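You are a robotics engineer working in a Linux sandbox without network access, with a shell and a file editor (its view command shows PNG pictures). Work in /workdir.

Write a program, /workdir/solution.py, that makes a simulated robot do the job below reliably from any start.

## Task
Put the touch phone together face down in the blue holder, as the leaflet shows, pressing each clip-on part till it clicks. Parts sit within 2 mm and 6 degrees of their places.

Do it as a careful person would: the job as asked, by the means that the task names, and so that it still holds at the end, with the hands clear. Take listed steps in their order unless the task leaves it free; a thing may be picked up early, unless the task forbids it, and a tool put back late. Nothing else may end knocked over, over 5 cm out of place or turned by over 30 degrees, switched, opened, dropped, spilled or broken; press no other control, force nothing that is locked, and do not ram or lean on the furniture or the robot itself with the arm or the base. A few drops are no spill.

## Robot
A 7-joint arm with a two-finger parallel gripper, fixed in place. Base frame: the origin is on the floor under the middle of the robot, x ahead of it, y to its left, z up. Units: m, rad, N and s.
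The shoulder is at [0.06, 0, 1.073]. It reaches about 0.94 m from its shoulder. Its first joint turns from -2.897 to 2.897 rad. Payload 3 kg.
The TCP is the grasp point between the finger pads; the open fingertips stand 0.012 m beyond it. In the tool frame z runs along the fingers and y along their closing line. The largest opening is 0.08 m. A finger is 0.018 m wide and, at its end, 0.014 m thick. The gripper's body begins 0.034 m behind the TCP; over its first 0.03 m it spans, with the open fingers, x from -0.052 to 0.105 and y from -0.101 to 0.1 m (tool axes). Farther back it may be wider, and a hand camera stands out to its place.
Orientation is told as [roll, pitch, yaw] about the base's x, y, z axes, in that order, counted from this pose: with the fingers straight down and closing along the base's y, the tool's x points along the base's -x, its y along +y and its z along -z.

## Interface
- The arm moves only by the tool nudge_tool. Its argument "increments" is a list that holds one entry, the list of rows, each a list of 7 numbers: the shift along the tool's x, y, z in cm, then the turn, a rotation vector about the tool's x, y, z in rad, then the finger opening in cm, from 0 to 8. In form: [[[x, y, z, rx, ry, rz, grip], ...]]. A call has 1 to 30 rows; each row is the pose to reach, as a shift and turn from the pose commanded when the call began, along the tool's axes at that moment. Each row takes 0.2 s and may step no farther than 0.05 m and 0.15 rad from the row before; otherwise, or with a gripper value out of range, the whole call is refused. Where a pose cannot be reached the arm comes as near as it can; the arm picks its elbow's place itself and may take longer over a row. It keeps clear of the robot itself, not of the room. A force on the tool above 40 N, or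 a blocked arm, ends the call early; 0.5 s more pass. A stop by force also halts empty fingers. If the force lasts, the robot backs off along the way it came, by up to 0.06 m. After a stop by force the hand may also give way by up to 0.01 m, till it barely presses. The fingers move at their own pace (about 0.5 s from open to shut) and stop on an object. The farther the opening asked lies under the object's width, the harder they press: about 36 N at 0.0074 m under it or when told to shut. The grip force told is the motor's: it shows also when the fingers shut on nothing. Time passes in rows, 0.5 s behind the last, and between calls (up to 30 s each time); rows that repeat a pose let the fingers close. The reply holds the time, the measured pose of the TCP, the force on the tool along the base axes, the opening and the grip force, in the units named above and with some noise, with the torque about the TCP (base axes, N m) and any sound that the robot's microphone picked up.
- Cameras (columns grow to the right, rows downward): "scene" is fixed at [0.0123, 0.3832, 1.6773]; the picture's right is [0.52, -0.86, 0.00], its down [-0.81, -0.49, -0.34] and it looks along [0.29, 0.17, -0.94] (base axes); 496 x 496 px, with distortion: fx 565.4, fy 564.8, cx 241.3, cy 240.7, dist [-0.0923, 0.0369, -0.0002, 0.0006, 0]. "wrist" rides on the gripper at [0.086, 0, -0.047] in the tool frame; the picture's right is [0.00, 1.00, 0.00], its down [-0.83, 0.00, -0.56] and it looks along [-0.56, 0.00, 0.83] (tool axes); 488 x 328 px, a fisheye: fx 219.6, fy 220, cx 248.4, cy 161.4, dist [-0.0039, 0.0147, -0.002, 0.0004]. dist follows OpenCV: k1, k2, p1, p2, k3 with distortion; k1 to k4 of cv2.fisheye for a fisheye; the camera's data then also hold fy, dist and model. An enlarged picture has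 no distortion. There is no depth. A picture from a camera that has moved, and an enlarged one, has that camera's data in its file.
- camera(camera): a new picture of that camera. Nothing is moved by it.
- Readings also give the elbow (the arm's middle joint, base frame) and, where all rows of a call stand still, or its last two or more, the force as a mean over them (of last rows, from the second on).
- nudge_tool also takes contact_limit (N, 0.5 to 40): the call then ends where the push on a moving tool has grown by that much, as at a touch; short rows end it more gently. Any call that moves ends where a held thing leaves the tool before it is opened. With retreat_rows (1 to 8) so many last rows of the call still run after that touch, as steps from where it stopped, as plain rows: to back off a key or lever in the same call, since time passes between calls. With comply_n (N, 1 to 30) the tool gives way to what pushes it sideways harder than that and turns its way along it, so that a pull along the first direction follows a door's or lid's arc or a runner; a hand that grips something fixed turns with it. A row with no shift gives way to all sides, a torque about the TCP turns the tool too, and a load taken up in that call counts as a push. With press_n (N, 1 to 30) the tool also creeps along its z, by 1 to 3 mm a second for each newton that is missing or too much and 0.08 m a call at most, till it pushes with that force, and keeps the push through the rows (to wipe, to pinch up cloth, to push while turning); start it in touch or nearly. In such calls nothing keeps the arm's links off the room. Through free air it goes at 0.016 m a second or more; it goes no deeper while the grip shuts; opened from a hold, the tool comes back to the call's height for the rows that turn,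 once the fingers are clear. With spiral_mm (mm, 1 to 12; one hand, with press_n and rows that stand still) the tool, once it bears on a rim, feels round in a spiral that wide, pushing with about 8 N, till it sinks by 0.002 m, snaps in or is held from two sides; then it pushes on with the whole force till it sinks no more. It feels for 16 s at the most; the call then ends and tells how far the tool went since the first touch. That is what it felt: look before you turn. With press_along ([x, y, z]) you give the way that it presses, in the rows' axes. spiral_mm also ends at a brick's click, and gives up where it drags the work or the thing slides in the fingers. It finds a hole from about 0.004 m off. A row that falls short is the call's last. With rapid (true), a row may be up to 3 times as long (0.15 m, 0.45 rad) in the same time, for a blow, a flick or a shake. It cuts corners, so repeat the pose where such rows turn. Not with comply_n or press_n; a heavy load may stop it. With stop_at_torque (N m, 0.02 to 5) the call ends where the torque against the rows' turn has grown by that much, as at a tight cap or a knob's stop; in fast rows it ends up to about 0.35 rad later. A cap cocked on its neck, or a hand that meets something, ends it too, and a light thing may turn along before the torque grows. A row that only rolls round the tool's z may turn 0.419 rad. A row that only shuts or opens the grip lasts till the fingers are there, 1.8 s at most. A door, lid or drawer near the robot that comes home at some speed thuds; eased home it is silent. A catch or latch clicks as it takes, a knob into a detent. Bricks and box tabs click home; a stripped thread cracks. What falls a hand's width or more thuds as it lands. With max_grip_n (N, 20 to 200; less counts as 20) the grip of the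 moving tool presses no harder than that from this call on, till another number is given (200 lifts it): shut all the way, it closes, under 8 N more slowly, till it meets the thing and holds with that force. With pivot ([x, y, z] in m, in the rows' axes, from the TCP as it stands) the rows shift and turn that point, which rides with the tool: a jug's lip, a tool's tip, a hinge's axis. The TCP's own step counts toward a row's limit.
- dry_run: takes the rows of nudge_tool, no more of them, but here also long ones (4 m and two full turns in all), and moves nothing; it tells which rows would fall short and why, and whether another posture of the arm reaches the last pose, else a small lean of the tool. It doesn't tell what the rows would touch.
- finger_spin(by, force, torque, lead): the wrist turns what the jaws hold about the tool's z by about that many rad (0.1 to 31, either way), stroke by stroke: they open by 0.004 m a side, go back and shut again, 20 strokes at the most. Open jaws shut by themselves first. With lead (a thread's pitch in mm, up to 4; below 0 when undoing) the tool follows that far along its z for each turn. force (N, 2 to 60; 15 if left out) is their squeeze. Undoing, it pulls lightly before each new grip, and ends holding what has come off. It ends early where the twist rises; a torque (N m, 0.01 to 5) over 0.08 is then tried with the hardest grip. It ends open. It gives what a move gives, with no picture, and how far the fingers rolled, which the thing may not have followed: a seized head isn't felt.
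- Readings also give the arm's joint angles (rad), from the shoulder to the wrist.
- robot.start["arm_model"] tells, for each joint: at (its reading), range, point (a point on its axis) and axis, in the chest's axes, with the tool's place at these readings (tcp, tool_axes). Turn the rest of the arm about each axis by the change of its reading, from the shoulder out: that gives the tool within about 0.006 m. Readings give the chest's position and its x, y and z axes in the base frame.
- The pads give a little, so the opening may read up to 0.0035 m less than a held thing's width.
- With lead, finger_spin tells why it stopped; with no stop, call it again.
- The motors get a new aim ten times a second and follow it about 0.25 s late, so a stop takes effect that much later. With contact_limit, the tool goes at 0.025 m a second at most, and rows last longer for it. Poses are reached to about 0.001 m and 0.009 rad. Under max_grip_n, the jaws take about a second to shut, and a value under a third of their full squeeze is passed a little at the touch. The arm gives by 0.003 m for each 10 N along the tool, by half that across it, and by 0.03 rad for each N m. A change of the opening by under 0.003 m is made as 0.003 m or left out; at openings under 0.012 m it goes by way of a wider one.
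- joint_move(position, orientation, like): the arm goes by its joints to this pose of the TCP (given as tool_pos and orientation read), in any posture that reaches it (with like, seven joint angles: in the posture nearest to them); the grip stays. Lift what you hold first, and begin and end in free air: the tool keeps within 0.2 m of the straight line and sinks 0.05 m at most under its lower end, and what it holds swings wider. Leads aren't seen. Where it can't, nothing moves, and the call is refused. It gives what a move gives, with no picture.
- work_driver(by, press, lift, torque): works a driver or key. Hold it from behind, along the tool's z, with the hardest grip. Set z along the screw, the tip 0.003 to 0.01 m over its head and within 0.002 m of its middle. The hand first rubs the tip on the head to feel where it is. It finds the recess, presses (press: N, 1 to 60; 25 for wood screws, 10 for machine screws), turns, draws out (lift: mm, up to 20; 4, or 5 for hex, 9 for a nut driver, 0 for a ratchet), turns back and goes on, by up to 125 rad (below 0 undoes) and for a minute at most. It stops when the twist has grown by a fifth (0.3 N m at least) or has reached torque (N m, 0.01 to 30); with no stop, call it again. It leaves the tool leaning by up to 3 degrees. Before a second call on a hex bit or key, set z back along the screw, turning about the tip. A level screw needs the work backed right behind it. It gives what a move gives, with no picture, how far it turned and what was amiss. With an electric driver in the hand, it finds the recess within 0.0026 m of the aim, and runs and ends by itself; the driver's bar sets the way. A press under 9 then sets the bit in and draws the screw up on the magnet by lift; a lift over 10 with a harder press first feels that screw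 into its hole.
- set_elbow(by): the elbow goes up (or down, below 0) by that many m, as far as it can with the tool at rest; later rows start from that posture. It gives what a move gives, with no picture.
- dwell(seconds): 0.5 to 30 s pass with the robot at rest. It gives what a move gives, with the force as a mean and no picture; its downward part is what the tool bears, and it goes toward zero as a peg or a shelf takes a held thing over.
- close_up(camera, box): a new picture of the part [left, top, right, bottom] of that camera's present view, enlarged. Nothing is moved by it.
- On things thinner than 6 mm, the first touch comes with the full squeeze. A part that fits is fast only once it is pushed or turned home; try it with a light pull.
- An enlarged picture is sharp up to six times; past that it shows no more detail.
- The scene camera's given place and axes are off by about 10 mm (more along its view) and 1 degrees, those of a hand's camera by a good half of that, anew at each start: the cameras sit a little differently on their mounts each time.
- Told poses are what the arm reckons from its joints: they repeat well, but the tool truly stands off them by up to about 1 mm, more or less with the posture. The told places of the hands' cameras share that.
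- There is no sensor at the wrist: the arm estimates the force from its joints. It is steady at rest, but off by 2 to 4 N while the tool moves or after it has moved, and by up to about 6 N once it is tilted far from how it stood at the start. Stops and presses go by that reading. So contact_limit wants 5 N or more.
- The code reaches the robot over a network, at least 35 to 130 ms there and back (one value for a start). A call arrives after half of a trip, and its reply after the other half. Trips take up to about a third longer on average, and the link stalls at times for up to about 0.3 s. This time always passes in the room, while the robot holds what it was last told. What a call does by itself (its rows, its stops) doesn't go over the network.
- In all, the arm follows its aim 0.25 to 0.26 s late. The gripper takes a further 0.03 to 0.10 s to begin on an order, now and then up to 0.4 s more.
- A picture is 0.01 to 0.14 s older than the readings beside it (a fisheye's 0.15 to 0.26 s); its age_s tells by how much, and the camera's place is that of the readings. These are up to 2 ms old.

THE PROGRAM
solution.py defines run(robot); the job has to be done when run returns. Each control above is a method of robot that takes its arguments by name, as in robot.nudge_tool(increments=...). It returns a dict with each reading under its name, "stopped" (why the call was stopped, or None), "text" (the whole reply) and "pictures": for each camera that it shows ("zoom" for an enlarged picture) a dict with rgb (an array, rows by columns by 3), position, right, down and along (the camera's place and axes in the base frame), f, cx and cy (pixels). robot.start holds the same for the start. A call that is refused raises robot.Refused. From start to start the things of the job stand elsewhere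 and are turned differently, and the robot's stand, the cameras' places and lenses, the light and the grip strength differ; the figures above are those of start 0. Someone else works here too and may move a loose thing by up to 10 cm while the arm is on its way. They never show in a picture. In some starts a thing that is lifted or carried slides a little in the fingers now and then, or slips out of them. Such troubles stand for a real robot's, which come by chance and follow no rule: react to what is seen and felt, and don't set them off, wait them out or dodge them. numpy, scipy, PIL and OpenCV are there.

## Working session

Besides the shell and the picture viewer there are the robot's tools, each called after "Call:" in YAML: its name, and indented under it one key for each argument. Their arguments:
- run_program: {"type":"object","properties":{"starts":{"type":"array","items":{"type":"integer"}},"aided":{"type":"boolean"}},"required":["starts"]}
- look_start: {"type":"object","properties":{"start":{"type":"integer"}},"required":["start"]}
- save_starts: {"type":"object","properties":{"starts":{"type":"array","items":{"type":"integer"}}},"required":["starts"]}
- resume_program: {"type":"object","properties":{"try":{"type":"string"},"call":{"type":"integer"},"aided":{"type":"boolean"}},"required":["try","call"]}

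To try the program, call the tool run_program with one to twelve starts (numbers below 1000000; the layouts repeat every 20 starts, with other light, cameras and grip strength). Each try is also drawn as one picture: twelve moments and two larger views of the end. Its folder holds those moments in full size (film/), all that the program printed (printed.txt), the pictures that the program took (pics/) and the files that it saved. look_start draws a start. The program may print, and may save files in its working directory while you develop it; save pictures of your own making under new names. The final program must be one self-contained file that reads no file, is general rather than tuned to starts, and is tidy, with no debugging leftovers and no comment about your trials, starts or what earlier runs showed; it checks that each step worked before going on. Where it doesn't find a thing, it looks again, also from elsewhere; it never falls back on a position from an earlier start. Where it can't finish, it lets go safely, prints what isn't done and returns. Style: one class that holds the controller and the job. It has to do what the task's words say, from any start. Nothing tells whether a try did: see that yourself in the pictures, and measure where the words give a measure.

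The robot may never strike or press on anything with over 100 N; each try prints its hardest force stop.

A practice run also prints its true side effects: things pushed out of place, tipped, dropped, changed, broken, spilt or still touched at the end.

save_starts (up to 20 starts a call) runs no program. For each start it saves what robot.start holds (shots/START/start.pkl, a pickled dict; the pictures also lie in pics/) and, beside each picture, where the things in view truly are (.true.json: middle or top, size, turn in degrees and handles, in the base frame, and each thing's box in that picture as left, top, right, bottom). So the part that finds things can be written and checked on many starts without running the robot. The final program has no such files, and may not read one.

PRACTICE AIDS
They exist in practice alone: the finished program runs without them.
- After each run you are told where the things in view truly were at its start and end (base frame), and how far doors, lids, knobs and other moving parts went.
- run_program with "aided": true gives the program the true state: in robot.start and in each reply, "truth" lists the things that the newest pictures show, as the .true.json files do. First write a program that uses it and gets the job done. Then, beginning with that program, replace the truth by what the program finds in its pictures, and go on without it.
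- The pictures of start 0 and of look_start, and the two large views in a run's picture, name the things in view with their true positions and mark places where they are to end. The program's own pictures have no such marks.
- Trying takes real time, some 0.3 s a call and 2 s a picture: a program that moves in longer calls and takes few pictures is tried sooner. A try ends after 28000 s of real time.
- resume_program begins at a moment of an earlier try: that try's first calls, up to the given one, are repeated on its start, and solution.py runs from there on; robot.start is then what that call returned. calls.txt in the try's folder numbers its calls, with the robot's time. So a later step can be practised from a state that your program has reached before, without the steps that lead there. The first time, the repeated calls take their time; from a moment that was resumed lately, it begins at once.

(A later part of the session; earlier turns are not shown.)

Call:
run_program:
  starts: [121,123,126,127,128,131,132,134,135,137,138,139]
  aided: true

```text
start 121: the program ran to its end; ended at 882 s after 546 calls; force stops 0; side effects: none; picture: runs/041_start121/film.png
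truly, at the start (base frame, m): touch panel middle [0.585, 0.348, 0.76], turned -90.0 degrees; white display module middle [0.669, 0.348, 0.757], turned -90.0 degrees; earpiece middle [0.554, 0.234, 0.757], turned -89.0 degrees; home button middle [0.554, 0.186, 0.757], turned -89.0 degrees; main board middle [0.749, 0.348, 0.757], turned -90.0 degrees; ringer middle [0.598, 0.234, 0.758], turned -89.0 degrees; shield can middle [0.555, 0.138, 0.757], turned -89.0 degrees; square camera middle [0.556, 0.09, 0.76], turned -89.0 degrees; inner frame middle [0.567, -0.038, 0.759], turned -89.0 degrees; yellow sim card middle [0.599, 0.138, 0.756], turned -89.0 degrees; memory card middle [0.6, 0.09, 0.756], turned -89.0 degrees; teal battery middle [0.651, -0.038, 0.758], turned -89.0 degrees; rose gold cover middle [0.733, -0.037, 0.759], turned -89.0 degrees; frame rest middle [0.651, -0.038, 0.75], turned -89.0 degrees; small parts rest middle [0.577, 0.162, 0.748], turned -89.0 degrees; green charging lead middle [0.607, -0.235, 0.742]
truly, at the end (base frame, m): touch panel middle [0.715, 0.17, 0.762], turned -90.0 degrees; inner frame middle [0.715, 0.17, 0.766], turned -90.0 degrees; rose gold cover middle [0.715, 0.17, 0.771], turned -90.0 degrees; small parts rest middle [0.577, 0.162, 0.748], turned -89.0 degrees; panel rest middle [0.669, 0.348, 0.748], turned -90.0 degrees; frame rest middle [0.652, -0.038, 0.75], turned -90.0 degrees; leaflet middle [0.9, 0.154, 0.873], turned -90.0 degrees; green wide plug middle [0.696, -0.209, 0.744], turned -90.0 degrees; green charging lead middle [0.607, -0.235, 0.742]

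start 123: the program ran to its end; ended at 905 s after 557 calls; force stops 0; side effects: none; picture: runs/041_start123/film.png
truly, at the start (base frame, m): touch panel middle [0.026, 0.73, 0.76], turned -45.0 degrees; white display module middle [0.086, 0.79, 0.757], turned -45.0 degrees; earpiece middle [0.088, 0.643, 0.757], turned -45.0 degrees; home button middle [0.122, 0.609, 0.757], turned -45.0 degrees; main board middle [0.142, 0.846, 0.757], turned -45.0 degrees; ringer middle [0.12, 0.674, 0.758], turned -45.0 degrees; coin motor middle [0.153, 0.64, 0.758], turned -45.0 degrees; shield can middle [0.156, 0.575, 0.757], turned -45.0 degrees; square camera middle [0.19, 0.541, 0.76], turned -45.0 degrees; inner frame middle [0.278, 0.479, 0.759], turned -45.0 degrees; yellow sim card middle [0.187, 0.606, 0.756], turned -45.0 degrees; memory card middle [0.221, 0.572, 0.756], turned -45.0 degrees; teal battery middle [0.337, 0.538, 0.758], turned -45.0 degrees; rose gold cover middle [0.395, 0.596, 0.759], turned -45.0 degrees; green charging lead middle [0.454, 0.334, 0.742]; green wide plug middle [0.499, 0.415, 0.744], turned -45.0 degrees
truly, at the end (base frame, m): touch panel middle [0.244, 0.697, 0.762], turned -45.0 degrees; inner frame middle [0.244, 0.697, 0.766], turned -45.0 degrees; rose gold cover middle [0.244, 0.697, 0.771], turned -45.0 degrees; small parts rest middle [0.155, 0.607, 0.748], turned -45.0 degrees; panel rest middle [0.086, 0.789, 0.748], turned -45.0 degrees; frame rest middle [0.337, 0.538, 0.75], turned -45.0 degrees; leaflet middle [0.373, 0.826, 0.873], turned -45.0 degrees; green wide plug middle [0.499, 0.415, 0.744], turned -45.0 degrees; green charging lead middle [0.454, 0.334, 0.742]

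start 126: the program ran to its end; ended at 912 s after 552 calls; force stops 0; side effects: none; picture: runs/041_start126/film.png
truly, at the start (base frame, m): touch panel middle [0.168, 0.66, 0.76], turned -45.0 degrees; white display module middle [0.227, 0.719, 0.757], turned -45.0 degrees; earpiece middle [0.233, 0.537, 0.757], turned -39.0 degrees; home button middle [0.271, 0.507, 0.757], turned -39.0 degrees; main board middle [0.284, 0.776, 0.757], turned -45.0 degrees; ringer middle [0.261, 0.571, 0.758], turned -39.0 degrees; coin motor middle [0.298, 0.541, 0.758], turned -39.0 degrees; shield can middle [0.308, 0.477, 0.757], turned -39.0 degrees; square camera middle [0.345, 0.447, 0.76], turned -39.0 degrees; inner frame middle [0.427, 0.363, 0.759], turned -44.0 degrees; yellow sim card middle [0.335, 0.511, 0.756], turned -39.0 degrees; memory card middle [0.373, 0.481, 0.756], turned -39.0 degrees; teal battery middle [0.486, 0.423, 0.758], turned -44.0 degrees; rose gold cover middle [0.543, 0.482, 0.759], turned -44.0 degrees; frame rest middle [0.486, 0.423, 0.75], turned -44.0 degrees; green charging lead middle [0.595, 0.263, 0.742]
truly, at the end (base frame, m): touch panel middle [0.385, 0.626, 0.762], turned -45.0 degrees; inner frame middle [0.385, 0.626, 0.766], turned -45.0 degrees; rose gold cover middle [0.385, 0.626, 0.771], turned -45.0 degrees; small parts rest middle [0.303, 0.509, 0.748], turned -39.0 degrees; panel rest middle [0.226, 0.719, 0.748], turned -45.0 degrees; frame rest middle [0.486, 0.423, 0.75], turned -44.0 degrees; leaflet middle [0.515, 0.755, 0.873], turned -45.0 degrees; green wide plug middle [0.64, 0.345, 0.744], turned -45.0 degrees; green charging lead middle [0.595, 0.263, 0.742]

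start 127: the program ran to its end; ended at 842 s after 533 calls; force stops 0; side effects: none; picture: runs/041_start127/film.png
truly, at the start (base frame, m): touch panel middle [0.005, 0.715, 0.76], turned -45.0 degrees; white display module middle [0.064, 0.774, 0.757], turned -45.0 degrees; earpiece middle [0.111, 0.652, 0.757], turned -51.0 degrees; home button middle [0.141, 0.615, 0.757], turned -51.0 degrees; main board middle [0.121, 0.83, 0.757], turned -45.0 degrees; ringer middle [0.145, 0.68, 0.758], turned -51.0 degrees; coin motor middle [0.175, 0.643, 0.758], turned -51.0 degrees; shield can middle [0.171, 0.578, 0.757], turned -51.0 degrees; square camera middle [0.202, 0.541, 0.76], turned -51.0 degrees; inner frame middle [0.291, 0.447, 0.759], turned -42.0 degrees; yellow sim card middle [0.205, 0.606, 0.756], turned -51.0 degrees; memory card middle [0.236, 0.568, 0.756], turned -51.0 degrees; teal battery middle [0.347, 0.51, 0.758], turned -42.0 degrees; rose gold cover middle [0.402, 0.571, 0.759], turned -42.0 degrees; small parts rest middle [0.173, 0.61, 0.748], turned -51.0 degrees; panel rest middle [0.064, 0.774, 0.748], turned -45.0 degrees
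truly, at the end (base frame, m): touch panel middle [0.244, 0.697, 0.762], turned -45.0 degrees; inner frame middle [0.244, 0.697, 0.766], turned -45.0 degrees; rose gold cover middle [0.244, 0.697, 0.771], turned -45.0 degrees; small parts rest middle [0.173, 0.61, 0.748], turned -51.0 degrees; panel rest middle [0.064, 0.772, 0.748], turned -45.0 degrees; frame rest middle [0.347, 0.509, 0.75], turned -42.0 degrees; leaflet middle [0.373, 0.826, 0.873], turned -45.0 degrees; green wide plug middle [0.499, 0.415, 0.744], turned -45.0 degrees; green charging lead middle [0.454, 0.334, 0.742]

start 128: the program ran to its end; ended at 871 s after 529 calls; force stops 0; side effects: none; picture: runs/041_start128/film.png
truly, at the start (base frame, m): touch panel middle [0.132, 0.695, 0.76], turned -45.0 degrees; white display module middle [0.192, 0.754, 0.757], turned -45.0 degrees; earpiece middle [0.207, 0.607, 0.757], turned -49.0 degrees; home button middle [0.238, 0.57, 0.757], turned -49.0 degrees; main board middle [0.248, 0.811, 0.757], turned -45.0 degrees; ringer middle [0.24, 0.635, 0.758], turned -49.0 degrees; shield can middle [0.269, 0.534, 0.757], turned -49.0 degrees; square camera middle [0.3, 0.497, 0.76], turned -49.0 degrees; inner frame middle [0.402, 0.401, 0.759], turned -46.0 degrees; yellow sim card middle [0.303, 0.563, 0.756], turned -49.0 degrees; memory card middle [0.334, 0.526, 0.756], turned -49.0 degrees; teal battery middle [0.462, 0.459, 0.758], turned -46.0 degrees; rose gold cover middle [0.521, 0.517, 0.759], turned -46.0 degrees; green charging lead middle [0.56, 0.298, 0.742]; red charging lead middle [0.638, 0.221, 0.742]; green small plug middle [0.642, 0.344, 0.743], turned -45.0 degrees
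truly, at the end (base frame, m): touch panel middle [0.351, 0.661, 0.762], turned -45.0 degrees; inner frame middle [0.351, 0.661, 0.766], turned -45.0 degrees; rose gold cover middle [0.351, 0.661, 0.771], turned -45.0 degrees; small parts rest middle [0.27, 0.567, 0.748], turned -49.0 degrees; panel rest middle [0.191, 0.754, 0.748], turned -45.0 degrees; frame rest middle [0.461, 0.458, 0.75], turned -46.0 degrees; leaflet middle [0.479, 0.79, 0.873], turned -45.0 degrees; green charging lead middle [0.56, 0.298, 0.742]

start 131: the program ran to its end; ended at 900 s after 552 calls; force stops 0; side effects: none; picture: runs/041_start131/film.png
truly, at the start (base frame, m): touch panel middle [0.168, 0.73, 0.76], turned -45.0 degrees; white display module middle [0.227, 0.79, 0.757], turned -45.0 degrees; earpiece middle [0.221, 0.616, 0.757], turned -45.0 degrees; home button middle [0.255, 0.582, 0.757], turned -45.0 degrees; main board middle [0.284, 0.846, 0.757], turned -45.0 degrees; ringer middle [0.252, 0.647, 0.758], turned -45.0 degrees; coin motor middle [0.286, 0.613, 0.758], turned -45.0 degrees; shield can middle [0.289, 0.548, 0.757], turned -45.0 degrees; square camera middle [0.323, 0.514, 0.76], turned -45.0 degrees; inner frame middle [0.43, 0.45, 0.759], turned -50.0 degrees; yellow sim card middle [0.32, 0.579, 0.756], turned -45.0 degrees; memory card middle [0.354, 0.545, 0.756], turned -45.0 degrees; teal battery middle [0.495, 0.504, 0.758], turned -50.0 degrees; rose gold cover middle [0.558, 0.556, 0.759], turned -50.0 degrees; small parts rest middle [0.287, 0.58, 0.748], turned -45.0 degrees; panel rest middle [0.227, 0.79, 0.748], turned -45.0 degrees
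truly, at the end (base frame, m): touch panel middle [0.386, 0.697, 0.762], turned -45.0 degrees; inner frame middle [0.386, 0.697, 0.766], turned -45.0 degrees; rose gold cover middle [0.386, 0.697, 0.771], turned -45.0 degrees; small parts rest middle [0.287, 0.58, 0.748], turned -45.0 degrees; panel rest middle [0.227, 0.79, 0.748], turned -45.0 degrees; frame rest middle [0.495, 0.504, 0.75], turned -50.0 degrees; leaflet middle [0.515, 0.826, 0.873], turned -45.0 degrees; green wide plug middle [0.64, 0.415, 0.744], turned -45.0 degrees; green charging lead middle [0.595, 0.334, 0.742]

start 132: the program ran to its end; ended at 929 s after 568 calls; force stops 0; side effects: none; picture: runs/041_start132/film.png
truly, at the start (base frame, m): touch panel middle [0.097, 0.73, 0.76], turned -45.0 degrees; white display module middle [0.156, 0.79, 0.757], turned -45.0 degrees; earpiece middle [0.159, 0.643, 0.757], turned -45.0 degrees; home button middle [0.193, 0.609, 0.757], turned -45.0 degrees; main board middle [0.213, 0.846, 0.757], turned -45.0 degrees; ringer middle [0.19, 0.674, 0.758], turned -45.0 degrees; coin motor middle [0.224, 0.64, 0.758], turned -45.0 degrees; shield can middle [0.227, 0.575, 0.757], turned -45.0 degrees; square camera middle [0.261, 0.541, 0.76], turned -45.0 degrees; inner frame middle [0.349, 0.479, 0.759], turned -45.0 degrees; yellow sim card middle [0.258, 0.606, 0.756], turned -45.0 degrees; memory card middle [0.292, 0.572, 0.756], turned -45.0 degrees; teal battery middle [0.408, 0.538, 0.758], turned -45.0 degrees; rose gold cover middle [0.466, 0.596, 0.759], turned -45.0 degrees; green charging lead middle [0.525, 0.334, 0.742]; red charging lead middle [0.602, 0.256, 0.742]
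truly, at the end (base frame, m): touch panel middle [0.315, 0.697, 0.762], turned -45.0 degrees; inner frame middle [0.315, 0.697, 0.766], turned -45.0 degrees; rose gold cover middle [0.315, 0.697, 0.771], turned -45.0 degrees; small parts rest middle [0.225, 0.608, 0.748], turned -45.0 degrees; panel rest middle [0.157, 0.79, 0.748], turned -45.0 degrees; frame rest middle [0.408, 0.538, 0.75], turned -45.0 degrees; leaflet middle [0.435, 0.838, 0.873], turned -45.0 degrees; green wide plug middle [0.57, 0.415, 0.744], turned -45.0 degrees; green charging lead middle [0.525, 0.334, 0.742]

start 134: the program ran to its end; ended at 902 s after 568 calls; force stops 0; side effects: none; picture: runs/041_start134/film.png
truly, at the start (base frame, m): touch panel middle [0.168, 0.73, 0.76], turned -45.0 degrees; white display module middle [0.227, 0.79, 0.757], turned -45.0 degrees; earpiece middle [0.228, 0.627, 0.757], turned -45.0 degrees; home button middle [0.262, 0.594, 0.757], turned -45.0 degrees; main board middle [0.284, 0.846, 0.757], turned -45.0 degrees; ringer middle [0.259, 0.659, 0.758], turned -45.0 degrees; coin motor middle [0.293, 0.625, 0.758], turned -45.0 degrees; shield can middle [0.297, 0.56, 0.757], turned -45.0 degrees; square camera middle [0.331, 0.526, 0.76], turned -45.0 degrees; inner frame middle [0.426, 0.457, 0.759], turned -49.0 degrees; yellow sim card middle [0.328, 0.591, 0.756], turned -45.0 degrees; memory card middle [0.362, 0.557, 0.756], turned -45.0 degrees; teal battery middle [0.49, 0.512, 0.758], turned -49.0 degrees; rose gold cover middle [0.552, 0.565, 0.759], turned -49.0 degrees; small parts rest middle [0.295, 0.592, 0.748], turned -45.0 degrees
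truly, at the end (base frame, m): touch panel middle [0.386, 0.697, 0.762], turned -45.0 degrees; inner frame middle [0.386, 0.697, 0.766], turned -45.0 degrees; rose gold cover middle [0.386, 0.697, 0.771], turned -45.0 degrees; small parts rest middle [0.295, 0.593, 0.748], turned -45.0 degrees; panel rest middle [0.227, 0.79, 0.748], turned -45.0 degrees; frame rest middle [0.489, 0.511, 0.75], turned -49.0 degrees; leaflet middle [0.515, 0.826, 0.873], turned -45.0 degrees; green wide plug middle [0.64, 0.415, 0.744], turned -45.0 degrees; green charging lead middle [0.595, 0.334, 0.742]

start 135: the program ran to its end; ended at 867 s after 528 calls; force stops 0; side effects: none; picture: runs/041_start135/film.png
truly, at the start (base frame, m): touch panel middle [0.168, 0.589, 0.76], turned -45.0 degrees; white display module middle [0.227, 0.648, 0.757], turned -45.0 degrees; earpiece middle [0.227, 0.471, 0.757], turned -41.0 degrees; home button middle [0.263, 0.44, 0.757], turned -41.0 degrees; main board middle [0.284, 0.705, 0.757], turned -45.0 degrees; ringer middle [0.256, 0.505, 0.758], turned -41.0 degrees; coin motor middle [0.292, 0.473, 0.758], turned -41.0 degrees; shield can middle [0.3, 0.409, 0.757], turned -41.0 degrees; square camera middle [0.336, 0.377, 0.76], turned -41.0 degrees; inner frame middle [0.449, 0.299, 0.759], turned -41.0 degrees; yellow sim card middle [0.328, 0.442, 0.756], turned -41.0 degrees; memory card middle [0.365, 0.411, 0.756], turned -41.0 degrees; teal battery middle [0.504, 0.363, 0.758], turned -41.0 degrees; rose gold cover middle [0.558, 0.425, 0.759], turned -41.0 degrees; green charging lead middle [0.595, 0.192, 0.742]; red charging lead middle [0.673, 0.115, 0.742]
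truly, at the end (base frame, m): touch panel middle [0.386, 0.555, 0.762], turned -45.0 degrees; inner frame middle [0.386, 0.555, 0.766], turned -45.0 degrees; rose gold cover middle [0.386, 0.555, 0.771], turned -45.0 degrees; small parts rest middle [0.296, 0.441, 0.748], turned -41.0 degrees; panel rest middle [0.226, 0.649, 0.748], turned -45.0 degrees; frame rest middle [0.503, 0.363, 0.75], turned -41.0 degrees; leaflet middle [0.521, 0.682, 0.873], turned -45.0 degrees; green wide plug middle [0.64, 0.274, 0.744], turned -45.0 degrees; green charging lead middle [0.595, 0.192, 0.742]

start 137: the program ran to its end; ended at 888 s after 540 calls; force stops 0; side effects: none; picture: runs/041_start137/film.png
truly, at the start (base frame, m): touch panel middle [0.585, 0.498, 0.76], turned -90.0 degrees; white display module middle [0.669, 0.498, 0.757], turned -90.0 degrees; earpiece middle [0.567, 0.392, 0.757], turned -90.0 degrees; home button middle [0.567, 0.344, 0.757], turned -90.0 degrees; main board middle [0.749, 0.498, 0.757], turned -90.0 degrees; ringer middle [0.611, 0.392, 0.758], turned -90.0 degrees; shield can middle [0.567, 0.296, 0.757], turned -90.0 degrees; square camera middle [0.567, 0.248, 0.76], turned -90.0 degrees; inner frame middle [0.566, 0.129, 0.759], turned -88.0 degrees; yellow sim card middle [0.611, 0.296, 0.756], turned -90.0 degrees; memory card middle [0.611, 0.248, 0.756], turned -90.0 degrees; teal battery middle [0.65, 0.131, 0.758], turned -88.0 degrees; rose gold cover middle [0.732, 0.133, 0.759], turned -88.0 degrees
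truly, at the end (base frame, m): touch panel middle [0.715, 0.32, 0.762], turned -90.0 degrees; inner frame middle [0.715, 0.32, 0.766], turned -90.0 degrees; rose gold cover middle [0.715, 0.32, 0.771], turned -90.0 degrees; small parts rest middle [0.589, 0.32, 0.748], turned -90.0 degrees; panel rest middle [0.668, 0.497, 0.748], turned -90.0 degrees; frame rest middle [0.65, 0.13, 0.75], turned -89.0 degrees; leaflet middle [0.901, 0.349, 0.873], turned -90.0 degrees; green charging lead middle [0.607, -0.085, 0.742]

start 138: the program ran to its end; ended at 887 s after 557 calls; force stops 0; side effects: none; picture: runs/041_start138/film.png
truly, at the start (base frame, m): touch panel middle [0.168, 0.73, 0.76], turned -45.0 degrees; white display module middle [0.227, 0.79, 0.757], turned -45.0 degrees; earpiece middle [0.23, 0.643, 0.757], turned -45.0 degrees; home button middle [0.264, 0.609, 0.757], turned -45.0 degrees; main board middle [0.284, 0.846, 0.757], turned -45.0 degrees; ringer middle [0.261, 0.674, 0.758], turned -45.0 degrees; coin motor middle [0.295, 0.64, 0.758], turned -45.0 degrees; shield can middle [0.298, 0.575, 0.757], turned -45.0 degrees; square camera middle [0.332, 0.541, 0.76], turned -45.0 degrees; inner frame middle [0.42, 0.459, 0.759], turned -43.0 degrees; yellow sim card middle [0.329, 0.606, 0.756], turned -45.0 degrees; memory card middle [0.363, 0.572, 0.756], turned -45.0 degrees; teal battery middle [0.478, 0.52, 0.758], turned -43.0 degrees; rose gold cover middle [0.534, 0.58, 0.759], turned -43.0 degrees; frame rest middle [0.478, 0.52, 0.75], turned -43.0 degrees; small parts rest middle [0.296, 0.607, 0.748], turned -45.0 degrees
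truly, at the end (base frame, m): touch panel middle [0.385, 0.697, 0.762], turned -45.0 degrees; inner frame middle [0.385, 0.697, 0.766], turned -45.0 degrees; rose gold cover middle [0.385, 0.697, 0.771], turned -45.0 degrees; small parts rest middle [0.296, 0.607, 0.748], turned -45.0 degrees; panel rest middle [0.228, 0.789, 0.748], turned -45.0 degrees; frame rest middle [0.478, 0.519, 0.75], turned -43.0 degrees; leaflet middle [0.515, 0.826, 0.873], turned -45.0 degrees; green wide plug middle [0.64, 0.415, 0.744], turned -45.0 degrees; green charging lead middle [0.595, 0.334, 0.742]

start 139: the program ran to its end; ended at 864 s after 552 calls; force stops 0; side effects: none; picture: runs/041_start139/film.png
truly, at the start (base frame, m): touch panel middle [0.225, 0.718, 0.76], turned -45.0 degrees; white display module middle [0.284, 0.777, 0.757], turned -45.0 degrees; earpiece middle [0.301, 0.643, 0.757], turned -45.0 degrees; home button middle [0.334, 0.609, 0.757], turned -45.0 degrees; main board middle [0.341, 0.834, 0.757], turned -45.0 degrees; ringer middle [0.332, 0.674, 0.758], turned -45.0 degrees; coin motor middle [0.366, 0.64, 0.758], turned -45.0 degrees; shield can middle [0.368, 0.575, 0.757], turned -45.0 degrees; square camera middle [0.402, 0.541, 0.76], turned -45.0 degrees; inner frame middle [0.482, 0.452, 0.759], turned -48.0 degrees; yellow sim card middle [0.4, 0.606, 0.756], turned -45.0 degrees; memory card middle [0.433, 0.572, 0.756], turned -45.0 degrees; teal battery middle [0.544, 0.508, 0.758], turned -48.0 degrees; rose gold cover middle [0.605, 0.562, 0.759], turned -48.0 degrees
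truly, at the end (base frame, m): touch panel middle [0.457, 0.697, 0.762], turned -46.0 degrees; inner frame middle [0.457, 0.697, 0.766], turned -44.0 degrees; rose gold cover middle [0.457, 0.697, 0.771], turned -44.0 degrees; small parts rest middle [0.367, 0.607, 0.748], turned -45.0 degrees; panel rest middle [0.285, 0.777, 0.748], turned -45.0 degrees; frame rest middle [0.544, 0.508, 0.75], turned -48.0 degrees; leaflet middle [0.585, 0.826, 0.873], turned -45.0 degrees; green wide plug middle [0.711, 0.415, 0.744], turned -45.0 degrees; green charging lead middle [0.666, 0.334, 0.742]
```

```bash
cd /workdir && cat ev.sh && ./ev.sh 041 | head -120
```

```text
#!/bin/bash
# events of a run: ./ev.sh 024
cd /workdir; grep -E "TROUBLE|BADBASE|SUNK|COAXED|REPLY|SHORT|touched|FAILED|DETOUR|MOVED|DROP" runs/$1_start*/out.txt | grep -vE "REPLY \['heard: snap'\]|MOVED (panel rest|frame rest|touch panel|inner frame|ringer|main board)" | sed 's/runs.[0-9]*_start//; s/.out.txt//' | cut -c1-${2:-150}
for d in runs/$1_start*; do echo -n "$(basename $d | cut -c10-):$(grep -c 'heard: snap' $d/out.txt):$(tail -1 $d/out.txt | cut -c1-11); "; done; echo
126:c193 REPLY ['stopped in row 12: the held thing left the tool; the command']
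126:c193 TROUBLE the arm was stopped on its way: stopped in row 12: the held thing left the tool; the commanded pose is now the measured one [-36.91  
131:c57 REPLY ['stopped in row 18: the held thing left the tool; the command']
131:c57 TROUBLE the arm was stopped on its way: stopped in row 18: the held thing left the tool; the commanded pose is now the measured one [ 0.16  0.
134:c307 SUNK shield can 1.78 v104
139:c502 MOVED coin motor [479. 657. 769. -46.] [479. 657. 769. -40.]
139:c503 MOVED coin motor [479. 657. 769. -40.] [479. 657. 769. -37.]
121:7:c546 DONE; 123:7:c557 DONE; 126:7:c552 DONE; 127:7:c533 DONE; 128:7:c529 DONE; 131:7:c552 DONE; 132:7:c568 DONE; 134:7:c568 DONE; 135:7:c528 DONE; 137:7:c540 DONE; 138:7:c557 DONE; 139:7:c552 DONE; 
```

```bash
cd /workdir && cat final.py && wc -l src/*.py
```

```text
"""Builds the final solution.py from src/ (notes stripped)."""
import re, ast
text = open('src/a_models.py').read() + "\n" + open('src/b_vision.py').read() + open('src/c_job.py').read()
text = text.replace("    def note(self, *words):\n        pass\n\n", "")
lines = text.split("\n")
out = []
for i, l in enumerate(lines):
    if "self.note(" in l:
        if out[-1].strip() == "except Trouble as trouble:":
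            out[-1] = out[-1].replace(" as trouble", "")
        continue
    out.append(l.replace("touched = self.feel(", "self.feel("))
text = "\n".join(out).rstrip("\n") + "\n\n\ndef run(robot):\n    PhoneAssembler(robot).do_job()\n"
text = re.sub(r"\n{4,}", "\n\n\n", text)
ast.parse(text)
open('solution.py', 'w').write(text)
for n, l in enumerate(text.split("\n"), 1):
    if len(l) > 100: print("long", n, len(l), l.strip()[:60])
print(len(text.split("\n")), "lines")
   192 src/a_models.py
   306 src/b_vision.py
   819 src/c_job.py
  1290 src/final_v11.py
    81 src/x_feel.py
    26 src/x_probe.py
   118 src/x_rel.py
    38 src/x_rel_tail.py
    15 src/x_servo.py
    80 src/z_base.py
   144 src/z_dev.py
  3109 total
```

```bash
cd /workdir && grep -nE "^c(18[5-9]|19[0-9]|20[0-9]|21[0-5]) " runs/041_start126/out.txt | cut -c1-220 | head -50
```

```text
149:c186 drift [-0.26 -0.27 -0.05  0.76  0.59  0.09]
150:c186 match main board 0.85 [-0.07 -0.05 -0.06 -0.31 -0.07  1.08] q=0.98 w=0.96 fit#23 v60
151:c188 settle [-0.27 -0.34 -0.23 -4.52 -1.65  1.45]
152:c189 gripped main board 0.0494 19.60 [0.9, 0.6, -0.8] [0.27 0.   3.13]
153:c190 truth-in-hand [-0.23  0.54  3.6 ]
154:c190 held main board 0.0494 [-0.09  0.13  0.12  2.73  1.41  6.5 ] q=0.99 w=1.00 fit#24 v63
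155:c193 REPLY ['stopped in row 12: the held thing left the tool; the command']
156:c193 TROUBLE the arm was stopped on its way: stopped in row 12: the held thing left the tool; the commanded pose is now the measured one [-36.91   0.2   25.82  -3.     2.01  -3.42]
157:c198 drift [ 0.38 -0.08  0.11 -0.17  0.3   0.07]
158:c198 candidate 0.44 [-67.8   -5.67  -2.   -81.6 ]
159:c200 drift [-0.2   0.23 -0.22  0.45 -0.1  -0.41]
160:c202 drift [ 0.02  0.26 -0.42  0.43  0.09 -0.15]
161:c204 drift [ 0.04  0.07 -0.02  0.3   0.93  0.07]
162:c204 match main board 0.73 [   2.69   -0.28    8.28   25.58 -453.07   42.17] q=0.97 w=0.96 fit#25 v65
163:c206 settle [ 0.24 -0.16  0.14 -2.58 -0.98  0.  ]
164:c207 gripped main board 0.0494 20.20 [0.7, 0.0, -1.7] [-0.96  0.    2.56]
165:c208 truth-in-hand [-1.57  0.17  2.93]
166:c208 held main board 0.0494 [-0.33  0.16 -0.07 -0.54  1.23 -2.06] q=0.16 w=0.14 fit#26 v68
167:c212 settle [-0.38  0.41  2.62  4.01  3.99 -2.55]
168:c213 settle [ 0.68  0.45 -0.78 -4.   -1.99 -4.55]
169:c214 settle [ 0.87 -0.31 -1.48 -3.   -0.01  5.46]
170:c215 settle [-0.45 -0.24 -1.68 -2.99 -2.01  5.45]
```

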